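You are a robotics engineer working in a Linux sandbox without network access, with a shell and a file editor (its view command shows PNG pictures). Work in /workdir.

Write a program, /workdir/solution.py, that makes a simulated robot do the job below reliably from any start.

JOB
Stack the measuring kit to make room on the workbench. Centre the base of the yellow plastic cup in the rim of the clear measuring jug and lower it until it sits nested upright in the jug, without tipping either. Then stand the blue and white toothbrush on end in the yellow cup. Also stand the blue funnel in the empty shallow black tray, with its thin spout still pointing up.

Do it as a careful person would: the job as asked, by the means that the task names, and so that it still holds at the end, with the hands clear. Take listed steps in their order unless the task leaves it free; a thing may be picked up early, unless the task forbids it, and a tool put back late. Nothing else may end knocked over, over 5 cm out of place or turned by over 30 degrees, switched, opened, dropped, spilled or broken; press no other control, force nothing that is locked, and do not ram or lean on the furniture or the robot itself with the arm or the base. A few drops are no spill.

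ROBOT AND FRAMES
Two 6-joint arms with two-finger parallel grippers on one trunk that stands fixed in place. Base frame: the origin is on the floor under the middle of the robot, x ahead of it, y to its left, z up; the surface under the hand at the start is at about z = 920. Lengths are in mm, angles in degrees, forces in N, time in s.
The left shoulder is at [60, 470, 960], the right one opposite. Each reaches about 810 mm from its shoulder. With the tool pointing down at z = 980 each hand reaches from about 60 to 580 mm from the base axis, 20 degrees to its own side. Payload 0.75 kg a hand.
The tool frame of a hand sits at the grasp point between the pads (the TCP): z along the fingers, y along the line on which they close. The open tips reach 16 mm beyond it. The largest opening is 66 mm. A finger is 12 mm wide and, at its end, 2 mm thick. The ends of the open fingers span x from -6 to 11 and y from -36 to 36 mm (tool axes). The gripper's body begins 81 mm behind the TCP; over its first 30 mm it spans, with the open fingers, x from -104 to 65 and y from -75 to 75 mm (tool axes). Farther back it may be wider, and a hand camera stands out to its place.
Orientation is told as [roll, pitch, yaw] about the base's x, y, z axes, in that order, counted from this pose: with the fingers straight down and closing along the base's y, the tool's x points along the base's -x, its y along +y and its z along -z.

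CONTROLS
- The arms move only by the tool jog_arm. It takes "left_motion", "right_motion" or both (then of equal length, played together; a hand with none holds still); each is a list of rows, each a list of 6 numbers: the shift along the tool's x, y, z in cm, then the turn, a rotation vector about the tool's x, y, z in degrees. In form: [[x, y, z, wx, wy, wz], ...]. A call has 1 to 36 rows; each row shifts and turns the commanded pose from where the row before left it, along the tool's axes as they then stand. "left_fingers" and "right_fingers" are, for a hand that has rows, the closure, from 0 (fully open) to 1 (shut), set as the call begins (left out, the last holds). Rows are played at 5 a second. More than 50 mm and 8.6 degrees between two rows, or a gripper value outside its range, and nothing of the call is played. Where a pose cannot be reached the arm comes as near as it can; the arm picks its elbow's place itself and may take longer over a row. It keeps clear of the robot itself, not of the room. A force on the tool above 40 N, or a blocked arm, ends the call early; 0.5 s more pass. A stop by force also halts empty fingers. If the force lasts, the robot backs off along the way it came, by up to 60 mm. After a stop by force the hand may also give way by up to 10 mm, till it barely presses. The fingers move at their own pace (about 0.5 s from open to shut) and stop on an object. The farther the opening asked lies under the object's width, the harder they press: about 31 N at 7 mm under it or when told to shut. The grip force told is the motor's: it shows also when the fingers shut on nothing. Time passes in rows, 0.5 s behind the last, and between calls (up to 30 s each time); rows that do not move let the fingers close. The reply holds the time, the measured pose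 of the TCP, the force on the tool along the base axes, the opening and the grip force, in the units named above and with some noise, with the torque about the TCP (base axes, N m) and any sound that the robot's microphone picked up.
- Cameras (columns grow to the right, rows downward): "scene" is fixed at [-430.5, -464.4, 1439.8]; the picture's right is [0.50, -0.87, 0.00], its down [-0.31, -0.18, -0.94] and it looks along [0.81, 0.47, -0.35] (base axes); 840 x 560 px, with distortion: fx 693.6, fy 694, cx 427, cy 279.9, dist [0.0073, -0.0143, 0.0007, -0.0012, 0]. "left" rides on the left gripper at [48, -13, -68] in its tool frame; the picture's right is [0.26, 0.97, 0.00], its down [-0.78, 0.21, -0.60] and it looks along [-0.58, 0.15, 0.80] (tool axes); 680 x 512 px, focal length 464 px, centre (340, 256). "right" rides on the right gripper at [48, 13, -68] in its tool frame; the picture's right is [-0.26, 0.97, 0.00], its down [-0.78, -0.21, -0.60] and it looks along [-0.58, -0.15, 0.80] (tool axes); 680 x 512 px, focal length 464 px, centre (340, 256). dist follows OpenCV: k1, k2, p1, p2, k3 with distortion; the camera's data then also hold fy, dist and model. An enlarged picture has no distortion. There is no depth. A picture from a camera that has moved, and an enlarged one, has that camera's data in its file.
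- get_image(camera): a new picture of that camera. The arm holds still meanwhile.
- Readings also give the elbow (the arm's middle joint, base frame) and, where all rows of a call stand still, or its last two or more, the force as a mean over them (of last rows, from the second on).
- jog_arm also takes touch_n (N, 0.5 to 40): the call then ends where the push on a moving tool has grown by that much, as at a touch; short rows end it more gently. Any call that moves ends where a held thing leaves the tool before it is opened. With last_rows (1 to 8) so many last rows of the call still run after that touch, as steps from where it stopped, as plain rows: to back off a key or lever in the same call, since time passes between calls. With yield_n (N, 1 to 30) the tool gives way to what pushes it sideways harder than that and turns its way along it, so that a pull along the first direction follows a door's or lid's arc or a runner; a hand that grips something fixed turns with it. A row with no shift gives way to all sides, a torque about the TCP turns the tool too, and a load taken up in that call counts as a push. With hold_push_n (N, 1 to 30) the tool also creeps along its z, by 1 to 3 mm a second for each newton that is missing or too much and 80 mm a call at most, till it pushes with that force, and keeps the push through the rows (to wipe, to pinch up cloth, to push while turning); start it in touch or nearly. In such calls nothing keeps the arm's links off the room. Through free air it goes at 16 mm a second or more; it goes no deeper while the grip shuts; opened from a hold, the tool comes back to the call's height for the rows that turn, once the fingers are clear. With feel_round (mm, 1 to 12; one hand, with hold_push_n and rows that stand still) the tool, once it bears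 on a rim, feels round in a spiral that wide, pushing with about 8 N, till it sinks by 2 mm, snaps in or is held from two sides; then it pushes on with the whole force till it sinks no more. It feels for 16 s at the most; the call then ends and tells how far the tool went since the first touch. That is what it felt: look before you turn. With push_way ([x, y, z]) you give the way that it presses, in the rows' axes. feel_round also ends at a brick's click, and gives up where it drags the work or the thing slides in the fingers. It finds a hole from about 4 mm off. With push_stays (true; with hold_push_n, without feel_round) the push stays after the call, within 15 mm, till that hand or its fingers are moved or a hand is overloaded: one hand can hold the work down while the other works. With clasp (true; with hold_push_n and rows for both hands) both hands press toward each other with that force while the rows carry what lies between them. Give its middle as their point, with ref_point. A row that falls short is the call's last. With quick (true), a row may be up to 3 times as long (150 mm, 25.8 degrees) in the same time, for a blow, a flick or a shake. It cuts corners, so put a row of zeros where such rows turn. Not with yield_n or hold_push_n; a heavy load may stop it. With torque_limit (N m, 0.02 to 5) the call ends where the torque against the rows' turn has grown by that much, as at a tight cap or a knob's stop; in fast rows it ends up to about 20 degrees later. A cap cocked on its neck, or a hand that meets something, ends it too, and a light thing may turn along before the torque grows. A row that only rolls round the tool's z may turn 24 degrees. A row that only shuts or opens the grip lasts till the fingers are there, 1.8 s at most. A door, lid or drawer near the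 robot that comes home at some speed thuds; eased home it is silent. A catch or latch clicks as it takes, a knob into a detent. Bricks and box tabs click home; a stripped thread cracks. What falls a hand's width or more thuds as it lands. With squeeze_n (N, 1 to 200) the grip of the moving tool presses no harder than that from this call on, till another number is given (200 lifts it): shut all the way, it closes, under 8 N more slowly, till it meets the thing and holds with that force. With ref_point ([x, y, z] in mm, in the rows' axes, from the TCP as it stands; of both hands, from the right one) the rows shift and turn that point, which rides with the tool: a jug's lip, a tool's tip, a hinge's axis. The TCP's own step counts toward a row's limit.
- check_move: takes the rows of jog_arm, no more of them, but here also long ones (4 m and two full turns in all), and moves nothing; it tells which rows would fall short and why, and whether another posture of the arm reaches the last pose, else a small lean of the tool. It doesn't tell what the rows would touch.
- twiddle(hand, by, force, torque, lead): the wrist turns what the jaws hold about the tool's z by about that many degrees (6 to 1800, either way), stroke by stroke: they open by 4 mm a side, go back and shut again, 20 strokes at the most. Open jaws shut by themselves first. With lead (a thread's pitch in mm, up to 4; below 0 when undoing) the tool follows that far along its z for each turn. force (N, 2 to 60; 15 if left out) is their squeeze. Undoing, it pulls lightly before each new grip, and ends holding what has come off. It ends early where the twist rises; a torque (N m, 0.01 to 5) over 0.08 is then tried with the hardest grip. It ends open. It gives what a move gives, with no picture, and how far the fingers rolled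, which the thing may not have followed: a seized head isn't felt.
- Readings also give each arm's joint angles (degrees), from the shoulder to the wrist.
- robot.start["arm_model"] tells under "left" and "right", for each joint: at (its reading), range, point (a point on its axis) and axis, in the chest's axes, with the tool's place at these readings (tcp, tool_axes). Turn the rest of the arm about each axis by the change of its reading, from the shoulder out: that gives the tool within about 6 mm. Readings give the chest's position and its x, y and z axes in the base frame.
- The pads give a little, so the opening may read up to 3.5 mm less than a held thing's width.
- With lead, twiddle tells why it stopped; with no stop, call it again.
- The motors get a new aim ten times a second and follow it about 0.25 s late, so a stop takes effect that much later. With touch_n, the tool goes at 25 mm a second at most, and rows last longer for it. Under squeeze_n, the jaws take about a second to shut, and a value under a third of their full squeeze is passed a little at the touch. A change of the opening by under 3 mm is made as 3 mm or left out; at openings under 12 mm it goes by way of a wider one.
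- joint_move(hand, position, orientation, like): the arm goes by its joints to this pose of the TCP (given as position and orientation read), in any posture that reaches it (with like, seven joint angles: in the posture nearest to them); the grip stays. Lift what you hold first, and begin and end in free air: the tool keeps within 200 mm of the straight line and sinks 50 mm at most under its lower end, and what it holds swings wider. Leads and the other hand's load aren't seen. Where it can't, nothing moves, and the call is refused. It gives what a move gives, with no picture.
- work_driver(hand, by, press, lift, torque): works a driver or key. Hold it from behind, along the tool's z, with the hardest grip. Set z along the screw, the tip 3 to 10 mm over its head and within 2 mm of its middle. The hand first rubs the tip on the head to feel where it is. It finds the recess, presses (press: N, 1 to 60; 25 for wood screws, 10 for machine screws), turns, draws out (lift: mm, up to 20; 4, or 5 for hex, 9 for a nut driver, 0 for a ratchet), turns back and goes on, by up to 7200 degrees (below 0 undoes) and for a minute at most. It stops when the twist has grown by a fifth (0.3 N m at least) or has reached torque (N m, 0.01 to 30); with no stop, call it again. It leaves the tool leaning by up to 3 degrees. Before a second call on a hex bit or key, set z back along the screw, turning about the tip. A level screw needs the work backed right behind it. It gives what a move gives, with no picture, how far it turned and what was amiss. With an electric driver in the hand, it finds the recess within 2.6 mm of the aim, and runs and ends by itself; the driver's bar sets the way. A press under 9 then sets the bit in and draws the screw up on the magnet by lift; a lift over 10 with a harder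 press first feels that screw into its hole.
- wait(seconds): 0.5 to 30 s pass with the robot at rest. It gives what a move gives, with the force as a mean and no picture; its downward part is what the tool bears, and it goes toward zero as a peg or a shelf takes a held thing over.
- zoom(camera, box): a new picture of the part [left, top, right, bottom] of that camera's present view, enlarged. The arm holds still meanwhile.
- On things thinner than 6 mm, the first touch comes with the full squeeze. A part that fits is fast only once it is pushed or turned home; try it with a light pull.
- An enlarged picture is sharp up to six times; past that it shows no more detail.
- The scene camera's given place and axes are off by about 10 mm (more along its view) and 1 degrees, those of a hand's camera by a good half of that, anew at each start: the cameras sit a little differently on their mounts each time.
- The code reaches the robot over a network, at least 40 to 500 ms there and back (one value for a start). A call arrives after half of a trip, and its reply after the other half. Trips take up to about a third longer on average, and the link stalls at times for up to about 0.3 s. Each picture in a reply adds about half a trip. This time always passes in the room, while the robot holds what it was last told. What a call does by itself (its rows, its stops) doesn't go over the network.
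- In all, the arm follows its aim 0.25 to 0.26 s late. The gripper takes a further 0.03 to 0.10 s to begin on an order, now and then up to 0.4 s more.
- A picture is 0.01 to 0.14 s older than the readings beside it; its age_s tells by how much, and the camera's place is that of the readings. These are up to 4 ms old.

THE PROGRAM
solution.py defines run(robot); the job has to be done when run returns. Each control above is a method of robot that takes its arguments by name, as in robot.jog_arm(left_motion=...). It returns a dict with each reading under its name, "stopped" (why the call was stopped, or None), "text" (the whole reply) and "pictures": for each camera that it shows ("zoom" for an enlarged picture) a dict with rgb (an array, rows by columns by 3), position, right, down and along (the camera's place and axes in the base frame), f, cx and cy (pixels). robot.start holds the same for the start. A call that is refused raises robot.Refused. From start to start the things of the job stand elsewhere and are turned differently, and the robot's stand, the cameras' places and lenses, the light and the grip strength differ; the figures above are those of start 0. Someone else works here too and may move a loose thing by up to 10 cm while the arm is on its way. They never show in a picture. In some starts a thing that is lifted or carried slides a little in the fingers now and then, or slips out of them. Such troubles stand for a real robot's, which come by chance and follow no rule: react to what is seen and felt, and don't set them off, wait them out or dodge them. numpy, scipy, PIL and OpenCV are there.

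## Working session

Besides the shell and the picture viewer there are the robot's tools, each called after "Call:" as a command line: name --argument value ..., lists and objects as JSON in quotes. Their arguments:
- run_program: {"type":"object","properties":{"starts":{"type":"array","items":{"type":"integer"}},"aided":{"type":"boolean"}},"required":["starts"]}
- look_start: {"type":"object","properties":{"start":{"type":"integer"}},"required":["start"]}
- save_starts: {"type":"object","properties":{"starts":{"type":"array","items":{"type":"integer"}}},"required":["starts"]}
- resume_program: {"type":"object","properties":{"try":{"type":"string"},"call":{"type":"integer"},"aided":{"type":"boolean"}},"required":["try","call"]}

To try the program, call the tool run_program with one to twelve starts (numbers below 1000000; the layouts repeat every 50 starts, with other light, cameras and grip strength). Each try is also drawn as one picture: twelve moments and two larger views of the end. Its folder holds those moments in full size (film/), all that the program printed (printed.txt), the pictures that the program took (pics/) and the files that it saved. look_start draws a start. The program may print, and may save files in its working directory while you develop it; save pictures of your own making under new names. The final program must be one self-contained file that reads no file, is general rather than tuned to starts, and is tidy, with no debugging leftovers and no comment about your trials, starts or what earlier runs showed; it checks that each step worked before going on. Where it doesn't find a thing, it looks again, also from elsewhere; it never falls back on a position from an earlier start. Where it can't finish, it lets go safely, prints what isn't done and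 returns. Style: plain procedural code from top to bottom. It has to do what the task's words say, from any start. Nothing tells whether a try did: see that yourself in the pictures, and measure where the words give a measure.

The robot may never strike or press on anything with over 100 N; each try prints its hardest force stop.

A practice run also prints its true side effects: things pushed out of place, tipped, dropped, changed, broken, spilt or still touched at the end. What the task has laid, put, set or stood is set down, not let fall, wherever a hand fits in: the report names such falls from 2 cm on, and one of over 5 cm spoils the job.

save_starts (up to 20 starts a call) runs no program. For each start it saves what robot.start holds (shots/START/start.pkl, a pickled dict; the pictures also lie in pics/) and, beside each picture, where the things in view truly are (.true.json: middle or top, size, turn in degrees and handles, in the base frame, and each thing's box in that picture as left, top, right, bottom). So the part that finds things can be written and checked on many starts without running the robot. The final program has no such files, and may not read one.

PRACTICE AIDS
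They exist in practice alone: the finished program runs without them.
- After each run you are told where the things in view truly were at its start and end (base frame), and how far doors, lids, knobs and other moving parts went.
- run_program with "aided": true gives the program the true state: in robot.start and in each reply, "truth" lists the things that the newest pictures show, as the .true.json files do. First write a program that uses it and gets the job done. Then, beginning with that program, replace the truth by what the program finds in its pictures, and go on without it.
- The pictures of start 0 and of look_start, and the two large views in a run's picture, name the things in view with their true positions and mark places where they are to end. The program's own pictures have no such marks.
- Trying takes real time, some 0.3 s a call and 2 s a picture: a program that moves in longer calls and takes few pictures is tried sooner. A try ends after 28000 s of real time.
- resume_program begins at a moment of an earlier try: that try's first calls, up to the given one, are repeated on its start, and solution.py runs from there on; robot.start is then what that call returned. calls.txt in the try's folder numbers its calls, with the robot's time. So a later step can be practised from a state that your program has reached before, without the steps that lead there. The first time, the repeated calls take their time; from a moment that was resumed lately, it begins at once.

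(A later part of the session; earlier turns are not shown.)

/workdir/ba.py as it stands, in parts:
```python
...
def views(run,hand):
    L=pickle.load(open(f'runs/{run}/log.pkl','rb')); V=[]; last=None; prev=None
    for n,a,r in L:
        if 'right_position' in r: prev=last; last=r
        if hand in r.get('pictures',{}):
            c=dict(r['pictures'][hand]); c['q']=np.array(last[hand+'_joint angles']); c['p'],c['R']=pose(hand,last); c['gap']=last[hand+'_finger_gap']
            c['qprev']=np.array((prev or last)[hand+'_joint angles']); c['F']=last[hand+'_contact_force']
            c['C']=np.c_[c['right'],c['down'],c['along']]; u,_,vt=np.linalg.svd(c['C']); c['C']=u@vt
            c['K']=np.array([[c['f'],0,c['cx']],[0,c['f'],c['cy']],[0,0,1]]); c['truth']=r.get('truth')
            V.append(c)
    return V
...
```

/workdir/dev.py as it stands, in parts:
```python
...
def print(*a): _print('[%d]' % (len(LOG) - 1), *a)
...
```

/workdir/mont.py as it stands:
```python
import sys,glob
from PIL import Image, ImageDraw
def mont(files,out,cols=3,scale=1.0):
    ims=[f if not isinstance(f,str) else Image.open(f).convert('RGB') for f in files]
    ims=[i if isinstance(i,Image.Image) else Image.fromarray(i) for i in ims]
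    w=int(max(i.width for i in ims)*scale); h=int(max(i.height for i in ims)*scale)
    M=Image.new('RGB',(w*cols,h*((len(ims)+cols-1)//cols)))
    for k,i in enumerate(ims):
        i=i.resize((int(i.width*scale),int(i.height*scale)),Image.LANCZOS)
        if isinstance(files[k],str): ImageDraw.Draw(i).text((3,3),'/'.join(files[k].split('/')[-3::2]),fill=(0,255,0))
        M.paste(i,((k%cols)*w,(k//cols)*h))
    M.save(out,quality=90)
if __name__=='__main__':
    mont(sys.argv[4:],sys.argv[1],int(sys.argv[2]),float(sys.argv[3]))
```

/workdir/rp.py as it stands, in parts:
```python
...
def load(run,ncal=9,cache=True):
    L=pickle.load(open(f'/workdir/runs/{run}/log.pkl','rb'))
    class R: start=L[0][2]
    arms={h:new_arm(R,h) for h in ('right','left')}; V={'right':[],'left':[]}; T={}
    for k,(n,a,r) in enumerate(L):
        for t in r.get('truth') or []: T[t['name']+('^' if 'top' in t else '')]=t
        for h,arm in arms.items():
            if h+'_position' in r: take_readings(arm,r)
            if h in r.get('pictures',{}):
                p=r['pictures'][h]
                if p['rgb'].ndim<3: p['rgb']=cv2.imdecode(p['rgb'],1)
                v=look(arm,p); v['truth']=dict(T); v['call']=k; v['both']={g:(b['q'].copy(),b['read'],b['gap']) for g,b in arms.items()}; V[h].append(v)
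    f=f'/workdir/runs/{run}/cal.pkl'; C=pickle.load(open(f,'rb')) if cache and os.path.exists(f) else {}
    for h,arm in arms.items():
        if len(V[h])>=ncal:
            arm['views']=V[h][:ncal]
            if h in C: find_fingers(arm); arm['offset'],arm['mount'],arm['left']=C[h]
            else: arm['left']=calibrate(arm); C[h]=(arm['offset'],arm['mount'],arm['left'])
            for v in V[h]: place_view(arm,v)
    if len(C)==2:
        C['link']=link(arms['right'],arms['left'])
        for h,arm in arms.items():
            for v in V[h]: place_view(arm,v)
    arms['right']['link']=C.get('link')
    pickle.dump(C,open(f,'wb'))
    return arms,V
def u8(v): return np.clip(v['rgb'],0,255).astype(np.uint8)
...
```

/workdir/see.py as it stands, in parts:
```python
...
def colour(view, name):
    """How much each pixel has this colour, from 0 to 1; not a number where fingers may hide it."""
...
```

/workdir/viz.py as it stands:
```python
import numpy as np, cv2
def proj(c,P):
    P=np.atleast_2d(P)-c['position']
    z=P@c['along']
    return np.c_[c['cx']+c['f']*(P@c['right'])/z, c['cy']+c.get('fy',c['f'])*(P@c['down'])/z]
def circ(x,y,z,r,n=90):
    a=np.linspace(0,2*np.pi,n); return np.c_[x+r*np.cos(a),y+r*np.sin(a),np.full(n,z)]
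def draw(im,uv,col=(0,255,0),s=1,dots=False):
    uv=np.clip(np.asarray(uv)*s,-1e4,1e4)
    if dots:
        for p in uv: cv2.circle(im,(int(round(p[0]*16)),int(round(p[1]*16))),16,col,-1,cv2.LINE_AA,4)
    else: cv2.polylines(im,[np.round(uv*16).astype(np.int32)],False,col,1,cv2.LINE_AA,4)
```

```bash
cd /workdir && cat > t.py <<'E'
from rp import *
ims=[]
for run,calls,name in (('010_start2',(81,),'white'),('010_start5',(55,69),'yellow'),('010_start6',(59,90,188),'yellow')):
    arms,V=load(run)
    for v in V['right']:
        if v['call'] in calls or (v['call']+1 in calls and v['call']>180):
            c=colour(v,name); im=np.repeat((np.nan_to_num(c)*255).astype(np.uint8)[...,None],3,2); im[np.isnan(c)]=(80,0,0); ims+=[u8(v),im]
mont(ims,'v/a.jpg',4,.6)
for run,rng in (('010_start4',range(101,107)),('010_start5',range(86,91)),('010_start6',range(104,109)),('010_start0',range(91,96))):
    L=pickle.load(open(f'runs/{run}/log.pkl','rb'))
    for k in rng:
        n,a,r=L[k]
        if n=='jog_arm': print(run,k,r['right_position'],r['right_contact_force'],r['right_finger_gap'],r['right_grip_force'],len(a['right_motion']))
E
python3 t.py
```

```text
010_start4 101 [269.6, -419.2, 945.8] [10.0, 5.4, 0.3] 30.0 0.0 2
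010_start4 102 [268.3, -419.3, 946.2] [0.8, 2.6, -8.0] 30.0 0.1 2
010_start4 103 [269.4, -418.6, 946.7] [5.9, 6.4, 4.3] 30.0 0.1 2
010_start4 104 [270.7, -418.5, 940.5] [-3.1, -2.7, 10.3] 30.2 0.1 6
010_start4 105 [271.2, -419.5, 940.9] [1.8, -1.6, -0.5] 9.6 3.9 5
010_start4 106 [268.7, -417.3, 962.8] [1.7, 2.3, -11.1] 9.1 0.1 6
010_start5 86 [305.8, -329.7, 935.5] [-7.2, -7.6, -1.4] 30.1 0.1 2
010_start5 87 [307.3, -328.3, 935.9] [1.1, 2.6, -1.3] 30.1 0.1 2
010_start5 88 [307.7, -328.0, 932.1] [-3.8, 2.3, 19.4] 29.4 0.0 6
010_start5 89 [307.2, -329.0, 932.5] [-1.0, 0.6, 3.6] 15.2 0.1 5
010_start5 90 [309.0, -325.7, 1166.6] [-6.2, -8.4, -10.3] 15.8 0.1 16
010_start6 104 [360.9, -401.9, 943.6] [0.9, -1.7, 8.3] 29.5 0.1 2
010_start6 105 [360.9, -401.5, 943.1] [9.9, 1.8, 2.2] 29.5 0.1 2
010_start6 106 [361.2, -401.5, 938.4] [-1.8, 0.9, 19.9] 29.8 0.7 6
010_start6 107 [362.5, -402.7, 938.4] [-3.0, -0.2, -3.2] 12.5 0.0 5
010_start6 108 [358.8, -401.3, 958.5] [1.6, -0.4, -10.4] 12.7 0.1 6
010_start0 91 [281.3, -341.7, 949.0] [1.0, 4.3, -5.0] 30.0 0.0 2
010_start0 92 [279.5, -343.2, 946.9] [0.1, -2.7, 3.2] 30.0 0.1 2
010_start0 93 [279.1, -342.1, 941.4] [-0.6, 0.1, 10.6] 30.2 0.5 5
010_start0 94 [279.2, -342.9, 941.4] [-1.8, 0.6, 9.5] 8.4 30.8 5
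010_start0 95 [279.6, -342.8, 966.4] [1.0, 2.0, -10.3] 8.4 30.6 6
```

View /workdir/v/a.jpg

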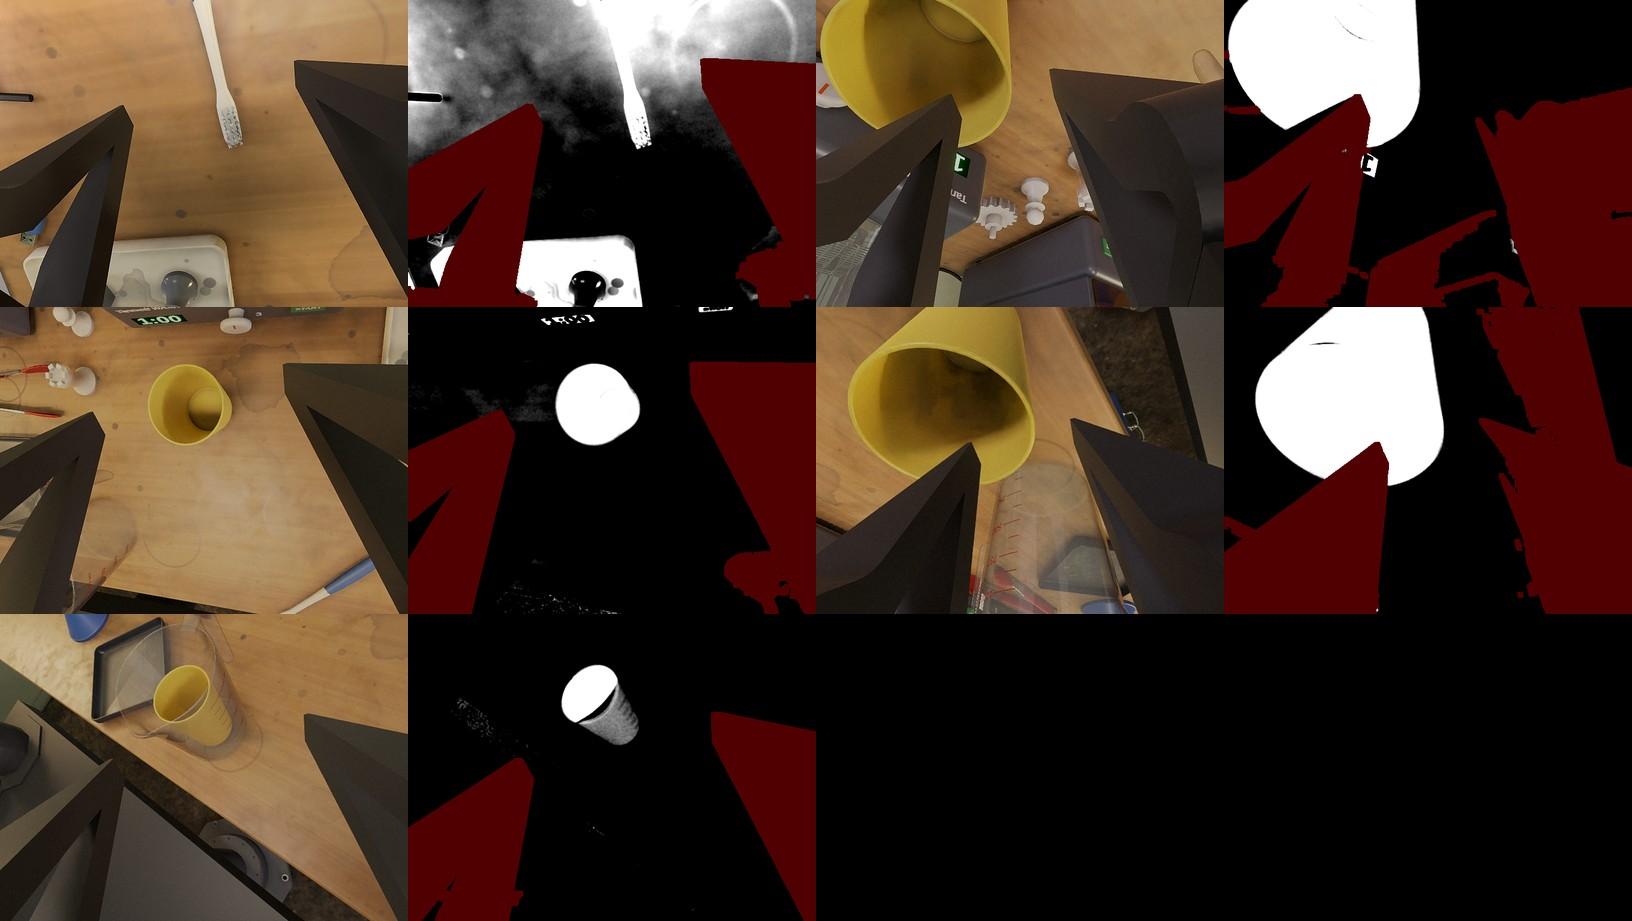

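```bash
cd /workdir && ls && wc -l core.py see.py job.py dev.py && cat core.py
```

```text
ba.py
ba2.py
base.py
core.py
dev.py
exp1.py
exp2.py
fing.py
job.py
layouts.pkl
mk.sh
mont.py
pics
poses.py
rp.py
runs
see.py
shots
show.py
solution.py
start0
t.py
tr.py
v
viz.py
  436 core.py
  226 see.py
  497 job.py
   29 dev.py
 1188 total
"""Nest the cup in the jug, stand the toothbrush in the cup and the funnel in the tray.

Lengths are in mm and angles in degrees. Each arm first looks round the bench and calibrates
its joints and its camera from those pictures; all later poses are the calibrated ones.
"""
import cv2
import numpy as np
from scipy.ndimage import map_coordinates
from scipy.optimize import least_squares
from scipy.spatial.transform import Rotation

BENCH, TRAVEL = 920.0, 1160.0
UP = np.array([0.0, 0.0, 1.0])
DOWN = np.diag([-1.0, 1.0, -1.0])
WOOD = np.float32([160, 118, 70])
WORKPLACE = np.array([[200.0, -700.0], [840.0, 700.0]])

# The robot. A pose is (position, axes); TIP is the middle of the fingertips in the tool frame.
JOINT_LOW = np.array([-170.0, -100.0, 5.0, -170.0, 8.0, -172.0])
JOINT_HIGH = np.array([170.0, 67.0, 170.0, 170.0, 123.0, 172.0])
TIP = np.array([4.2, 0.0, 15.5])
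TIP_CORNERS = np.array([[9.0, -33, 15.5], [-0.7, -33, 15.8], [9.0, 33, 15.5], [-0.7, 33, 15.8]])
OPENING, REACH = 66.0, 601.0

# Look-round poses: bearing towards the other arm, reach, height, pitch, spin.
SURVEY = [(5, 240, 1215, 0, 0), (28, 260, 1215, 0, 0), (50, 320, 1205, 0, 0),
          (42, 400, 1230, 18, 85), (46, 460, 1260, 36, 165), (28, 400, 1270, 34, 165),
          (8, 340, 1270, 32, 165), (15, 330, 1220, 12, 85)]


# ---------------------------------------------------------------- geometry

def turn(axis, degrees):
    c, s = np.cos(np.radians(degrees)), np.sin(np.radians(degrees))
    return np.array({'x': [[1, 0, 0], [0, c, -s], [0, s, c]],
                     'y': [[c, 0, s], [0, 1, 0], [-s, 0, c]],
                     'z': [[c, -s, 0], [s, c, 0], [0, 0, 1]]}[axis])


def rotation(vector):
    return Rotation.from_rotvec(vector, degrees=True).as_matrix()


def turn_between(axes_from, axes_to):
    return Rotation.from_matrix(axes_from.T @ axes_to).as_rotvec(degrees=True)


def unit(vector):
    return vector / np.linalg.norm(vector, axis=-1, keepdims=True)


def heading(degrees):
    return turn('z', degrees)[:, 0]


def bearing(vector):
    return np.degrees(np.arctan2(vector[1], vector[0]))


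def angle(a, b):
    return np.degrees(np.arccos(np.clip(unit(a) @ unit(b), -1, 1)))


def wrap(degrees, period=360):
    return (degrees + period / 2) % period - period / 2


def on_bench(xy, height=0.0):
    return np.array([xy[0], xy[1], BENCH + height])


def ring(radius, height, count=48):
    a = np.linspace(0, 2 * np.pi, count, endpoint=False)
    return np.c_[radius * np.cos(a), radius * np.sin(a), np.full(count, float(height))]


def attitude(yaw, pitch, spin=0.0, roll=0.0):
    """Tool axes with the fingers pitched from straight down towards the heading yaw."""
    return turn('z', yaw) @ turn('x', roll) @ turn('y', -pitch) @ turn('z', spin) @ DOWN


def forward(arm, q):
    axes = turn('z', q[0]) @ turn('y', q[1])
    elbow = arm['shoulder'] + axes @ [60, 0, 300]
    axes = axes @ turn('y', q[2])
    wrist = elbow + 300 * axes[:, 2]
    axes = axes @ turn('z', q[3]) @ turn('y', q[4]) @ turn('z', q[5])
    return wrist + 200 * axes[:, 2], axes


def solve(arm, position, axes, margin=0.0):
    """Joint angles for a tool pose, and by how much it lies beyond the reach and the joints' ranges."""
    wrist = position - 200 * axes[:, 2] - arm['shoulder']
    upper, crook = np.hypot(60, 300), np.arctan2(60, 300)
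    cosine = np.clip((wrist @ wrist - upper ** 2 - 300 ** 2) / (600 * upper), -1, 1)
    bend = np.arccos(cosine)
    lift = (np.arctan2(np.hypot(*wrist[:2]), wrist[2]) - crook
            - np.arctan2(300 * np.sin(bend), upper + 300 * cosine))
    q = np.r_[bearing(wrist), np.degrees([lift, bend + crook])]
    m = (turn('z', q[0]) @ turn('y', q[1] + q[2])).T @ axes
    q = np.r_[q, bearing(m[:, 2]), np.degrees(np.arccos(np.clip(m[2, 2], -1, 1))),
              bearing([-m[2, 0], m[2, 1]])]
    beyond = np.maximum(JOINT_LOW - q + arm['offset'], q - arm['offset'] - JOINT_HIGH) + margin
    return q, np.maximum(beyond, 0).sum() + max(np.linalg.norm(wrist) - REACH + 2 * margin, 0)


def inverse(arm, position, axes):
    """Joint angles for a tool pose, or None where it is out of reach."""
    q, beyond = solve(arm, position, axes)
    return None if beyond else q


def corrected(arm, q, position, axes):
    """Where a frame on the hand truly is when the joints read q and the frame reads so."""
    (p0, r0), (p1, r1) = forward(arm, q), forward(arm, q + arm['offset'])
    return p1 + r1 @ r0.T @ (position - p0), r1 @ r0.T @ axes


# ---------------------------------------------------------------- moving

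def new_arm(robot, hand):
    side = 1 if hand == 'right' else -1
    shoulder = np.array(robot.start['chest position']) + robot.start['arm_model'][hand]['point'][1]
    arm = dict(robot=robot, hand=hand, side=side, shoulder=shoulder, views=[], offset=np.zeros(6),
               mount=np.zeros(6), way=np.zeros(6), fingers=None,
               lag=np.c_[[0.2 * side, 0.65, 0.25, -0.4 * side, 0.1, 0], [0.2, 1.0, 0.6, 0.5, 0.3, 0.3]],
               doubt=np.tile(np.diag([0.1, 0.05]), (6, 1, 1)))
    take_readings(arm, robot.start)
    arm['command'] = arm['q'].copy()
    return arm


def take_readings(arm, reply):
    hand, side = arm['hand'], arm['side']
    arm['q'] = np.delete(reply[hand + '_joint angles'], 2) * [side, 1, 1, side, 1, side]
    arm['read'] = (np.array(reply[hand + '_position']),
                   Rotation.from_euler('xyz', reply[hand + '_orientation'], degrees=True).as_matrix() @ DOWN)
    arm['gap'] = reply[hand + '_finger_gap']


def tool(arm):
    return corrected(arm, arm['q'], *arm['read'])


def tip(arm):
    position, axes = tool(arm)
    return position + axes @ TIP


def rows_between(start, end):
    shift, swing = end[0] - start[0], turn_between(start[1], end[1])
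    count = int(max(np.linalg.norm(shift) / 48, np.linalg.norm(swing) / 8.4)) + 1
    return [np.r_[(start[1] @ rotation(swing * k / count)).T @ shift / 10 / count, swing / count].tolist()
            for k in range(count)]


def learn_lag(arm, driven, travel):
    """Kalman update of each joint's sag and of its friction band from where it came to rest."""
    for j in range(6):
        arm['doubt'][j] += np.diag([0.01, 0.004]) * (0.3 + travel / 60)
        if driven[j]:
            h = np.array([1.0, -arm['way'][j]])
            gain = arm['doubt'][j] @ h / (h @ arm['doubt'][j] @ h + 0.015)
            arm['lag'][j] += gain * (arm['q'][j] - arm['command'][j] - h @ arm['lag'][j])
            arm['doubt'][j] -= np.outer(gain, h @ arm['doubt'][j])
    arm['lag'][:, 1] = np.clip(arm['lag'][:, 1], 0.05, [0.6, 1.6, 1.2, 0.9, 0.7, 0.6])


def play(arm, path, gap=None, learn=True, **options):
    """Drive through joint angles, aiming past each by the joint's lag. False if stopped."""
    hand, at, rows, commands = arm['hand'], arm['q'].copy(), [], []
    command, moved, start = arm['command'].copy(), np.zeros(6, bool), tip(arm)
    for q in path:
        step = q - arm['offset'] - at
        active = np.abs(step) > 0.07
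        arm['way'][active] = np.sign(step[active])
        at[active] += step[active]
        moved |= active
        aim = np.where(active, at - arm['lag'][:, 0] + arm['way'] * arm['lag'][:, 1], command)
        new = rows_between(forward(arm, command), forward(arm, aim))
        commands += [command + (aim - command) * (k + 1) / len(new) for k in range(len(new))]
        rows, command = rows + new, aim
    if gap is not None:
        options[hand + '_fingers'] = float(np.clip(1 - gap / OPENING, 0, 1))
    for k in range(0, len(rows), 36):
        reply = arm['robot'].jog_arm(**{hand + '_motion': rows[k:k + 36]}, **options)
        take_readings(arm, reply)
        arm['command'] = commands[k:k + 36][-1]
        if reply['stopped']:
            print(f'{hand} arm stopped: {reply["stopped"]}')
            arm['command'] = arm['q'] - arm['lag'][:, 0]
            arm['doubt'] += np.diag([0.5, 0.0])
            return False
    if learn:
        learn_lag(arm, moved, np.linalg.norm(tip(arm) - start))
    return True


def eased(span):
    """Fractions of a move that takes span rows at full speed, with a soft start and end."""
    count = int(np.ceil(1.5 * span)) + 1
    t = np.arange(1, count + 1) / count
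    return t * t * (3 - 2 * t)


def line_path(arm, start, end, speed=30.0):
    """Joint angles along a straight move between two tool poses, or None if out of reach."""
    shift, swing = end[0] - start[0], turn_between(start[1], end[1])
    span = max(np.linalg.norm(shift) / speed, np.linalg.norm(swing) / (speed / 4))
    path = [inverse(arm, start[0] + t * shift, start[1] @ rotation(t * swing)) for t in eased(span)]
    if any(q is None for q in path) or (len(path) > 1 and np.abs(np.diff(path, axis=0)).max() > 25):
        return None
    return path


def joint_path(arm, q0, q1, speed=35.0):
    shift = np.linalg.norm(forward(arm, q1)[0] - forward(arm, q0)[0])
    return [q0 + t * (q1 - q0) for t in eased(max(shift / speed, np.abs(q1 - q0).max() / (speed / 4)))]


def miss(arm, pose):
    return tip(arm) - pose[0] - pose[1] @ TIP


def settle(arm, pose, within=1.0):
    """Correct what friction left of the way to a pose; returns the remaining distance."""
    for _ in range(4):
        if np.linalg.norm(miss(arm, pose)) < within and np.linalg.norm(turn_between(tool(arm)[1], pose[1])) < 1:
            break
        play(arm, [inverse(arm, *pose)] * 2)
    return np.linalg.norm(miss(arm, pose))


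def go(arm, pose, speed=30.0, gap=None, straight=True, **options):
    """Move the tool to a pose, on a line or else by its joints. False if it did not get there."""
    goal = inverse(arm, *pose)
    if goal is None:
        return False
    path = line_path(arm, tool(arm), pose, speed) if straight else None
    return play(arm, path or joint_path(arm, arm['q'] + arm['offset'], goal, speed), gap, **options)


def set_fingers(arm, gap, **options):
    play(arm, [arm['q'] + arm['offset']] * 5, gap, learn=False, **options)


def tip_pose(point, axes):
    return point - axes @ TIP, axes


# ---------------------------------------------------------------- pictures

def balanced(rgb):
    """The picture with its colours scaled so that the bench has the colour WOOD."""
    pixels = cv2.blur(rgb, (3, 3))[::3, ::3].reshape(-1, 3).astype(np.float32) + 2
    red, yellow = np.log(pixels[:, 0] / pixels[:, 1]), np.log(pixels[:, 1] / pixels[:, 2])
    wood = (pixels[:, 0] > 75) & (np.abs(red - 0.31) < 0.11) & (np.abs(yellow - 0.53) < 0.22)
    gain = WOOD / np.median(pixels[wood], axis=0) if wood.mean() > 0.04 else 1.0
    return (rgb * gain).astype(np.float32)


def place_view(arm, view):
    position, axes = corrected(arm, view['q'], *view['read'])
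    view['position'], view['axes'] = position + axes @ arm['mount'][:3], axes @ rotation(arm['mount'][3:])
    view['tool'] = corrected(arm, view['q'], *view['read_tool'])


def look(arm, picture=None):
    picture = picture or arm['robot'].get_image(camera=arm['hand'])['pictures'][arm['hand']]
    lens = np.array([[picture['f'], 0, picture['cx']], [0, picture.get('fy', picture['f']), picture['cy']], [0, 0, 1]])
    rgb = cv2.undistort(picture['rgb'], lens, np.array(picture['dist'])) if 'dist' in picture else picture['rgb']
    axes = Rotation.from_matrix(np.c_[picture['right'], picture['down'], picture['along']]).as_matrix()
    view = dict(rgb=balanced(rgb), lens=lens, q=arm['q'].copy(), read=(np.array(picture['position']), axes),
                read_tool=arm['read'], gap=arm['gap'], arm=arm)
    place_view(arm, view)
    return view


def project(view, points):
    seen = (points - view['position']) @ view['axes'] @ view['lens'].T
    return seen[..., :2] / np.maximum(seen[..., 2:], 1.0)


def rays(view, pixels):
    return np.c_[pixels, np.ones(len(pixels))] @ np.linalg.inv(view['lens']).T @ view['axes'].T


def unproject(view, pixels, z=BENCH):
    way = rays(view, pixels)
    return view['position'] + way * (z - view['position'][2]) / way[:, 2:]


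def plan_matrix(view, z, step, area):
    """Homography from a plan's pixels (columns along y, rows along x) to the picture's."""
    return view['lens'] @ view['axes'].T @ np.c_[[0, step, 0], [step, 0, 0], np.r_[area[0], z] - view['position']]


def plan(view, image, z, step, area=WORKPLACE):
    """An image of this view redrawn as a plan of an area at the level z; zero where the view ends."""
    matrix = plan_matrix(view, z, step, area)
    rows, columns = ((area[1] - area[0]) / step).astype(int)
    depth = matrix[2, 0] * np.arange(columns) + matrix[2, 1] * np.arange(rows)[:, None] + matrix[2, 2]
    flat = cv2.warpPerspective(image.astype(np.float32), matrix, (columns, rows),
                               flags=cv2.INTER_LINEAR | cv2.WARP_INVERSE_MAP)
    return flat * ((depth > 30) & (depth < 700)).astype(np.float32)


def hues(view):
    smooth = cv2.GaussianBlur(view['rgb'], (0, 0), 0.8) + 4
    return np.log(smooth[..., 0] / smooth[..., 1]), np.log(smooth[..., 1] / smooth[..., 2]), smooth.max(axis=2)


def morph(mask, operation, size):
    return cv2.morphologyEx(mask.astype(np.uint8), operation, np.ones((size, size), np.uint8)) > 0


def wood_mask(view):
    red, yellow, bright = hues(view)
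    return (bright > 70) & (np.abs(red - 0.3) < 0.16) & (yellow > 0.2) & (yellow < 0.78)


# ---------------------------------------------------------------- calibration

def grain(view, step):
    """The plan of the wood's fine pattern in a view, and where it is valid."""
    mask = morph(morph(wood_mask(view), cv2.MORPH_CLOSE, 11), cv2.MORPH_ERODE, 7)
    valid = (plan(view, mask, BENCH, step) > 0.99).astype(np.float32)
    grey = plan(view, cv2.GaussianBlur(np.log(view['rgb'].mean(axis=2) + 10), (0, 0), 0.7 * step), BENCH, step)
    fine, coarse = (cv2.GaussianBlur(grey * valid, (0, 0), s) / (cv2.GaussianBlur(valid, (0, 0), s) + 1e-4)
                    for s in (1.0, 5.0))
    return np.clip(fine - coarse, -0.08, 0.08) * valid, valid, plan_matrix(view, BENCH, step, WORKPLACE)


def match_grain(first, second, reach, half=14):
    """Pixels of the same spots of the bench in two views, or None."""
    shared = morph(first[1] * second[1], cv2.MORPH_ERODE, 13).astype(np.uint8)
    if shared.sum() < 2000:
        return None
    edge, pairs = half + reach, []
    one, two = np.pad(first[0], edge), np.pad(second[0], edge)
    spots = cv2.goodFeaturesToTrack(first[0], 70, 0.01, 10, mask=shared, blockSize=7)
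    for x, y in [] if spots is None else spots[:, 0].astype(int):
        score = cv2.matchTemplate(two[y:y + 2 * edge + 1, x:x + 2 * edge + 1],
                                  one[y + reach:y + edge + half + 1, x + reach:x + edge + half + 1], cv2.TM_CCOEFF_NORMED)
        _, best, _, (i, j) = cv2.minMaxLoc(score)
        if best > 0.62 and 0 < i < 2 * reach and 0 < j < 2 * reach:
            before, after = np.array([score[j, i - 1], score[j - 1, i]]), np.array([score[j, i + 1], score[j + 1, i]])
            peak = np.array([i, j]) + 0.5 * (before - after) / (before + after - 2 * best - 1e-9)
            pairs.append([(x, y), peak - reach + (x, y)])
    if len(pairs) < 9:
        return None
    a, b = np.array(pairs, np.float32).transpose(1, 0, 2).copy()
    agree = cv2.estimateAffine2D(a, b, ransacReprojThreshold=1.8)[1].ravel() > 0
    if agree.sum() < max(8, 0.4 * len(pairs)):
        return None
    return (cv2.perspectiveTransform(a[agree][None], first[2])[0].astype(float),
            cv2.perspectiveTransform(b[agree][None], second[2])[0].astype(float))


def find_fingers(arm):
    """The open fingers, which stay dark in every view, and the four corners of their tips."""
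    stack = np.sort([cv2.GaussianBlur(view['rgb'][..., 0], (0, 0), 0.8) for view in arm['views']], axis=0)
    brightest = stack[-2][:, ::arm['side']]
    count, labels = cv2.connectedComponents(
        morph(brightest < 0.62 * np.median(brightest[:100]), cv2.MORPH_OPEN, 3).astype(np.uint8))
    corners, fingers = [], np.zeros(labels.shape, bool)
    for root, upper, lower in ((labels[280:380, :50], (0.45, -0.9), (1, -0.1)),
                               (labels[200:300, -50:], (-0.7, -0.7), (-1, 0.25))):
        finger = labels == np.bincount(root.ravel(), minlength=count + 1)[1:].argmax() + 1
        fingers |= finger
        points = np.argwhere(finger[:300])[:, ::-1]
        corners += [points[np.argmax(points @ upper)], points[np.argmax(points @ lower)]]
    corners = np.array(corners, float)
    if arm['side'] < 0:
        corners[:, 0] = labels.shape[1] - 1 - corners[:, 0]
    arm['fingers'] = morph(fingers[:, ::arm['side']], cv2.MORPH_DILATE, 7)
    return corners


def softened(errors):
    return errors / (1 + errors ** 2 / 2) ** 0.25


def calibrate(arm):
    """Fit joint offsets and the camera's mounting; returns the typical error left, in pixels."""
    views, corners = arm['views'], find_fingers(arm)
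    spread = np.array([0.3, 0.3, 2.5, 2.5, 3.0, 4, 4, 4, 0.7, 0.7, 0.7])

    def errors(x, matches):
        arm['offset'], arm['mount'] = np.r_[0, x[:5] * spread[:5]], x[5:] * spread[5:]
        for view in views:
            place_view(arm, view)
        tips = np.mean([project(view, view['tool'][0] + (TIP_CORNERS * [1, arm['side'], 1]) @ view['tool'][1].T)
                        for view in views], axis=0)
        spots = [(project(views[j], unproject(views[i], a)) - b).ravel() for i, j, a, b in matches]
        return np.r_[x, softened((tips - corners).ravel() / 1.5), softened(np.concatenate([[]] + spots))]

    x, left = np.zeros(len(spread)), np.inf
    for step, reach in ((1.6, 36), (1.0, 10)):
        grains = [grain(view, step) for view in views]
        matches = [(i, j, *found) for i in range(len(views)) for j in range(i)
                   if (found := match_grain(grains[i], grains[j], reach))]
        x = least_squares(errors, x, args=(matches,), max_nfev=25).x
        rest = errors(x, matches)[len(x) + corners.size:]
        left = np.median(np.abs(rest)) if len(matches) >= 6 else np.inf
    return left


def link(right, left):
    """Fit both base joints' offsets so that the two arms agree on the bench between them."""
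    grains = [[grain(view, 1.3) for view in arm['views']] for arm in (right, left)]
    matches = [(a, b, *found) for a, first in zip(right['views'], grains[0]) for b, second in zip(left['views'], grains[1])
               if (found := match_grain(first, second, 24))]

    def errors(x):
        right['offset'][0], left['offset'][0] = x
        for view in right['views'] + left['views']:
            place_view(view['arm'], view)
        apart = [(unproject(a, p) - unproject(b, q))[:, :2].ravel() for a, b, p, q in matches]
        return np.r_[x, softened(np.concatenate([[]] + apart))]

    errors(least_squares(errors, np.zeros(2)).x)
    return len(matches)


def station(arm, towards, reach, z, pitch, spin):
    yaw = arm['side'] * towards
    return np.r_[(arm['shoulder'] + reach * heading(yaw))[:2], z], attitude(yaw, pitch, arm['side'] * spin)


def survey(arm):
    views = []
    for place in SURVEY:
        go(arm, station(arm, *place), speed=40, gap=OPENING, straight=False)
        views.append(look(arm))
    return views
```

```bash
cd /workdir && cat see.py
```

```text
# ---------------------------------------------------------------- the things

def lathe(*profile):
    return np.vstack([ring(radius, height) for radius, height in profile])


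def rounded_box(length, width, corner, heights):
    arc = ring(corner, 0, 32) @ turn('z', 5).T
    return np.vstack([arc + np.sign(arc) * [length / 2 - corner, width / 2 - corner, 0] + [0, 0, z] for z in heights])


# Each thing is a list of convex parts (colour, points), along its z; the brush's origin is its middle.
CUP = [('yellow', lathe((26.5, 0), (28, 2), (36.5, 99), (36, 100)))]
BRUSH = [('blue', lathe((7, -71), (7.5, -45), (7, -25), (5.3, -1))),
         ('white', lathe((2, -95), (5, -92), (6.3, -85), (7, -71))),
         ('white', lathe((5.2, -1), (3.7, 45)))]
FUNNEL = [('blue', lathe((57.5, 0), (57, 3), (8.5, 71))), ('blue', lathe((7.5, 90), (6, 124.5)))]
TRAY = [('grey', rounded_box(170, 160, 12, [18]))]
JUG_HEIGHT = 145.0


def placed(pose, points):
    return pose[0] + np.asarray(points, float) @ pose[1].T


def colour(view, name):
    """How much each pixel has this colour, from 0 to 1; not a number where fingers may hide it."""
    if name not in view:
        red, yellow, bright = hues(view)
        amount = {'yellow': np.minimum((yellow - 1.5 * red - 0.15) / 0.35, (yellow - 0.45) / 0.2),
                  'blue': (0.25 - yellow - red) / 0.7,
                  'white': np.minimum((0.42 - np.abs(yellow - 0.08)) / 0.22, (bright - 90) / 50),
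                  'grey': np.minimum((0.62 - np.abs(red + yellow)) / 0.35, (190 - bright) / 30)}[name]
        amount = np.clip(amount, 0, 1)
        black = morph(morph((bright < 62) & (amount < 0.5), cv2.MORPH_OPEN, 5), cv2.MORPH_DILATE, 5)
        view[name] = np.where(view['arm']['fingers'] if view['gap'] > 60 else black, np.nan, amount)
    return view[name]


def sample(image, pixels):
    return map_coordinates(image, [pixels[..., 1], pixels[..., 0]], order=1, cval=np.nan)


def outline_marks(view, name, points, pose, reach):
    """Spots on a part's outline, their outward normals, and the colour edges found near them."""
    pixels = project(view, placed(pose, points))
    hull = cv2.convexHull(pixels.astype(np.float32), returnPoints=False)[:, 0]
    corners = np.r_[hull, hull[:1]]
    lengths = np.r_[0, np.cumsum(np.linalg.norm(np.diff(pixels[corners], axis=0), axis=1))]
    at = np.interp(np.linspace(0, lengths[-1], int(np.clip(lengths[-1] / 6, 12, 200)), endpoint=False),
                   lengths, np.arange(len(corners)))
    k, part = at.astype(int), (at % 1)[:, None]
    spots = points[corners[k]] * (1 - part) + points[corners[k + 1]] * part
    normals = unit(pixels[corners[k + 1]] - pixels[corners[k]] + 1e-9)[:, ::-1] * [1, -1]
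    start, offsets = project(view, placed(pose, spots)), np.arange(-reach, reach + 0.1, 0.5)
    lines = start[:, None] + offsets[:, None] * normals[:, None]
    drop = sum(sample(colour(view, name), lines - d * normals[:, None]) * np.sign(d) for d in (-3, -1, 1, 3)) / 2
    best = np.argmax(np.nan_to_num(drop) - 0.2 * np.abs(offsets) / reach, axis=1)
    found = drop[np.arange(len(best)), best] > 0.35
    shown = np.isfinite(drop[:, len(offsets) // 2])
    return view, spots[found], normals[found], lines[np.arange(len(best)), best][found], shown.sum()


def fit(thing, pose, views, spread, frame=None, reaches=(30, 12, 4)):
    """Fit a thing's outline to views. spread: how far it may shift along and turn about the axes of frame.

    Returns the pose, the number of outline spots that agree, and their share of those in sight."""
    pivot, axes = frame or (pose[0], np.eye(3))

    def moved(x):
        swing = rotation(axes @ (x[3:] * spread[3:]))
        return pivot + axes @ (x[:3] * spread[:3]) + swing @ (pose[0] - pivot), swing @ pose[1]

    def errors(x, marks, scale):
        now = moved(x)
        apart = [np.sum((project(view, placed(now, spots)) - edges) * normals, axis=1)
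                 for view, spots, normals, edges, _ in marks]
        return np.r_[x, softened(np.concatenate([[]] + apart) / scale)]

    x = np.zeros(6)
    for reach in reaches:
        marks = [outline_marks(view, name, points, moved(x), reach) for view in views for name, points in thing
                 if np.min((placed(moved(x), points) - view['position']) @ view['axes'][:, 2]) > 15]
        x = least_squares(errors, x, args=(marks, 1 + reach / 5), max_nfev=15).x
    agree = np.sum(np.abs(errors(x, marks, 2.5)[6:]) < 1)
    return moved(x), agree, agree / max(sum(mark[4] for mark in marks), 1)


def around(xy, reach):
    return np.array([xy[:2] - reach, xy[:2] + reach])


def evidence(views, name, height, step, area):
    """A plan of the level at this height: positive where the views show the colour, else negative."""
    return sum(plan(view, np.nan_to_num(2 * colour(view, name) - 1), BENCH + height, step, area) for view in views)


def stencil(reach, step, yaw=0):
    """How far each cell in a square of the plan lies from its middle, along and across the heading yaw."""
    cells = np.arange(-(reach // step), reach // step + 1) * step
    return np.tensordot(turn('z', -yaw)[:2, :2], np.meshgrid(cells, cells, indexing='ij'), 1)


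def matched(image, kernel):
    return cv2.filter2D(image.astype(np.float32), -1, (kernel / np.abs(kernel).sum()).astype(np.float32),
                        borderType=cv2.BORDER_CONSTANT)


def best_place(scores, step, area):
    """Which of these plans holds the best score, where, and that score."""
    k, i, j = np.unravel_index(np.argmax(scores), np.shape(scores))
    return k, area[0] + np.array([i, j]) * step, scores[k][i, j]


def find_round(thing, discs, views, area):
    """The pose of an upright round thing, given discs (radius, height) that lie inside it."""
    distance = np.hypot(*stencil(60, 3))
    score = sum(matched(evidence(views, thing[0][0], height, 3, area), distance < radius) for radius, height in discs)
    start = on_bench(best_place([score], 3, area)[1]), np.eye(3)
    pose, agree, share = fit(thing, start, views, [30, 30, 0, 0, 0, 0], reaches=(45, 20, 8, 4))
    return pose if agree > 25 and share > 0.5 else None


def find_cup(views, area):
    return find_round(CUP, [(26, 5), (30, 50), (34, 97)], views, area)


def find_funnel(views, area):
    """The funnel's pose, with its x towards the tab on its rim."""
    pose = find_round(FUNNEL, [(55, 2), (28, 40)], views, area)
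    if pose is None:
        return None
    blue = sum(np.nan_to_num(2 * sample(colour(view, 'blue'), project(view, placed(pose, ring(radius, 2, 120)))) - 1)
               for view in views for radius in (63, 67, 71))
    return pose[0], turn('z', 3 * np.argmax(sum(np.roll(blue, k) for k in range(-2, 3))))


def find_tray(views, area):
    grey, yaws, scores = evidence(views, 'grey', 10, 4, area), range(0, 180, 6), []
    for yaw in yaws:
        along, across = np.abs(stencil(140, 4, yaw))
        outside = np.maximum(along - 85, across - 80)
        scores.append(np.minimum(matched(grey, np.abs(outside + 21) < 19), -matched(grey, np.abs(outside - 10) < 8)))
    k, xy, _ = best_place(scores, 4, area)
    fits = [fit(TRAY, (on_bench(xy), turn('z', yaws[k] + quarter)), views, [20, 20, 0, 0, 0, 10], reaches=(16, 8, 4))
            for quarter in (0, 90)]
    pose, agree, share = max(fits, key=lambda found: found[1])
    return pose if agree > 50 and share > 0.5 else None


def find_brush(views, area):
    """The lying toothbrush's pose, with its z towards the head."""
    blue, white = (np.maximum(evidence(views, name, 8, 2.5, area), -0.3) for name in ('blue', 'white'))
    yaws, scores = range(0, 360, 6), []
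    for yaw in yaws:
        along, across = stencil(100, 2.5, yaw)
        line = ((np.abs(across) < 5) * 2.0 - (np.abs(np.abs(across) - 17) < 5)) * (np.abs(along) < 93)
        on_grip = np.abs(along + 35) < 35
        grip, rest = matched(blue, line * on_grip), matched(white, line * ~on_grip)
        scores.append(grip + rest + np.minimum(grip, 2 * rest))
    k, xy, _ = best_place(scores, 2.5, area)
    start = on_bench(xy, 5), turn('z', yaws[k]) @ turn('y', 90)
    pose, agree, share = fit(BRUSH, start, views, [10, 10, 0, 0, 0, 6], reaches=(12, 6, 3))
    return pose if agree > 25 and share > 0.5 else None


def shades(view):
    """The picture's log brightness; not a number where fingers may hide it."""
    return cv2.GaussianBlur(np.log(view['rgb'].mean(axis=2) + 15), (0, 0), 0.8) + 0 * colour(view, 'blue')


def circle_score(views, radius, width, height, step, area):
    """A plan of how well the edges in the views follow a level circle centred there."""
    edges = 0
    for view in views:
        grey = plan(view, shades(view), BENCH + height, step, area)
        grey[grey < 2.7] = np.nan
        slope = np.nan_to_num(cv2.Sobel(grey, -1, 0, 1) + 1j * cv2.Sobel(grey, -1, 1, 0)) / (8 * step)
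        edges = edges + slope ** 2 / (np.abs(slope) ** 2 + 0.008 ** 2)
    x, y = stencil(radius + 3 * width, step)
    kernel = np.exp(-0.5 * ((np.hypot(x, y) - radius) / width) ** 2 + 2j * np.arctan2(y, x))
    return matched(edges.real, kernel.real) + matched(edges.imag, kernel.imag)


def find_jug(views, area):
    """The clear jug's pose, from the circles of its rim and its floor."""
    rim, floor = circle_score(views, 58.5, 1.4, JUG_HEIGHT, 0.8, area), circle_score(views, 49, 1.6, 3, 0.8, area)
    score = np.sqrt(np.maximum(rim, 0) * np.maximum(floor, 0))
    _, xy, best = best_place([score], 0.8, area)
    cv2.circle(score, tuple(int(cell) for cell in (xy - area[0])[::-1] / 0.8), 22, 0, -1)
    return (on_bench(xy), np.eye(3)) if best > max(0.34, 1.25 * score.max()) else None


def jug_around(view, cup):
    """The pose of the jug if its rim is seen round this cup, which hides its floor."""
    area = around(cup[0], 90)
    score = circle_score([view], 58.5, 1.4, JUG_HEIGHT, 0.8, area)
    _, xy, best = best_place([score], 0.8, area)
    return (on_bench(xy), np.eye(3)) if best > 0.3 and np.linalg.norm(xy - cup[0][:2]) < 24 else None


def stands_in(views, cup):
    """Whether the views show the toothbrush standing on the cup's floor, head up."""
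    feet = placed(cup, np.vstack([ring(0, 8, 1), ring(7, 8, 6), ring(14, 8, 12), ring(21, 8, 18)]))
    ways = unit(placed(cup, np.vstack([ring(r, 104, int(1.5 * r)) for r in (16, 23, 29)]))[:, None] - feet)
    shown = []
    for name, lengths in (('blue', np.arange(45, 90, 5)), ('white', np.arange(100, 160, 5))):
        spots = feet[:, None] + ways[:, :, None] * lengths[:, None]
        amounts = np.concatenate([sample(colour(view, name), project(view, spots)) for view in views], axis=2)
        shown.append(np.nansum(amounts, axis=2) / (np.isfinite(amounts).sum(axis=2) + 1))
    print('stands', np.max(np.minimum(*shown)))
    return np.max(np.minimum(*shown)) > 0.35


def map_heights(views):
    """A plan of the lowest level through which some view sees the bench or a pale thing on it."""
    heights = np.full(((WORKPLACE[1] - WORKPLACE[0]) / 5).astype(int), 300, np.float32)
    for view in views:
        low = morph((wood_mask(view) | (hues(view)[2] > 140)) & ~view['arm']['fingers'], cv2.MORPH_OPEN, 9)
        for level in range(0, 260, 20):
            clear = plan(view, low, BENCH + level, 5) > 0.99
            heights[clear] = np.minimum(heights[clear], level)
    heights[:np.argmax(np.mean(heights == 0, axis=1) > 0.7) + 10] = 0
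    return cv2.dilate(heights, np.ones((7, 7), np.uint8))
```

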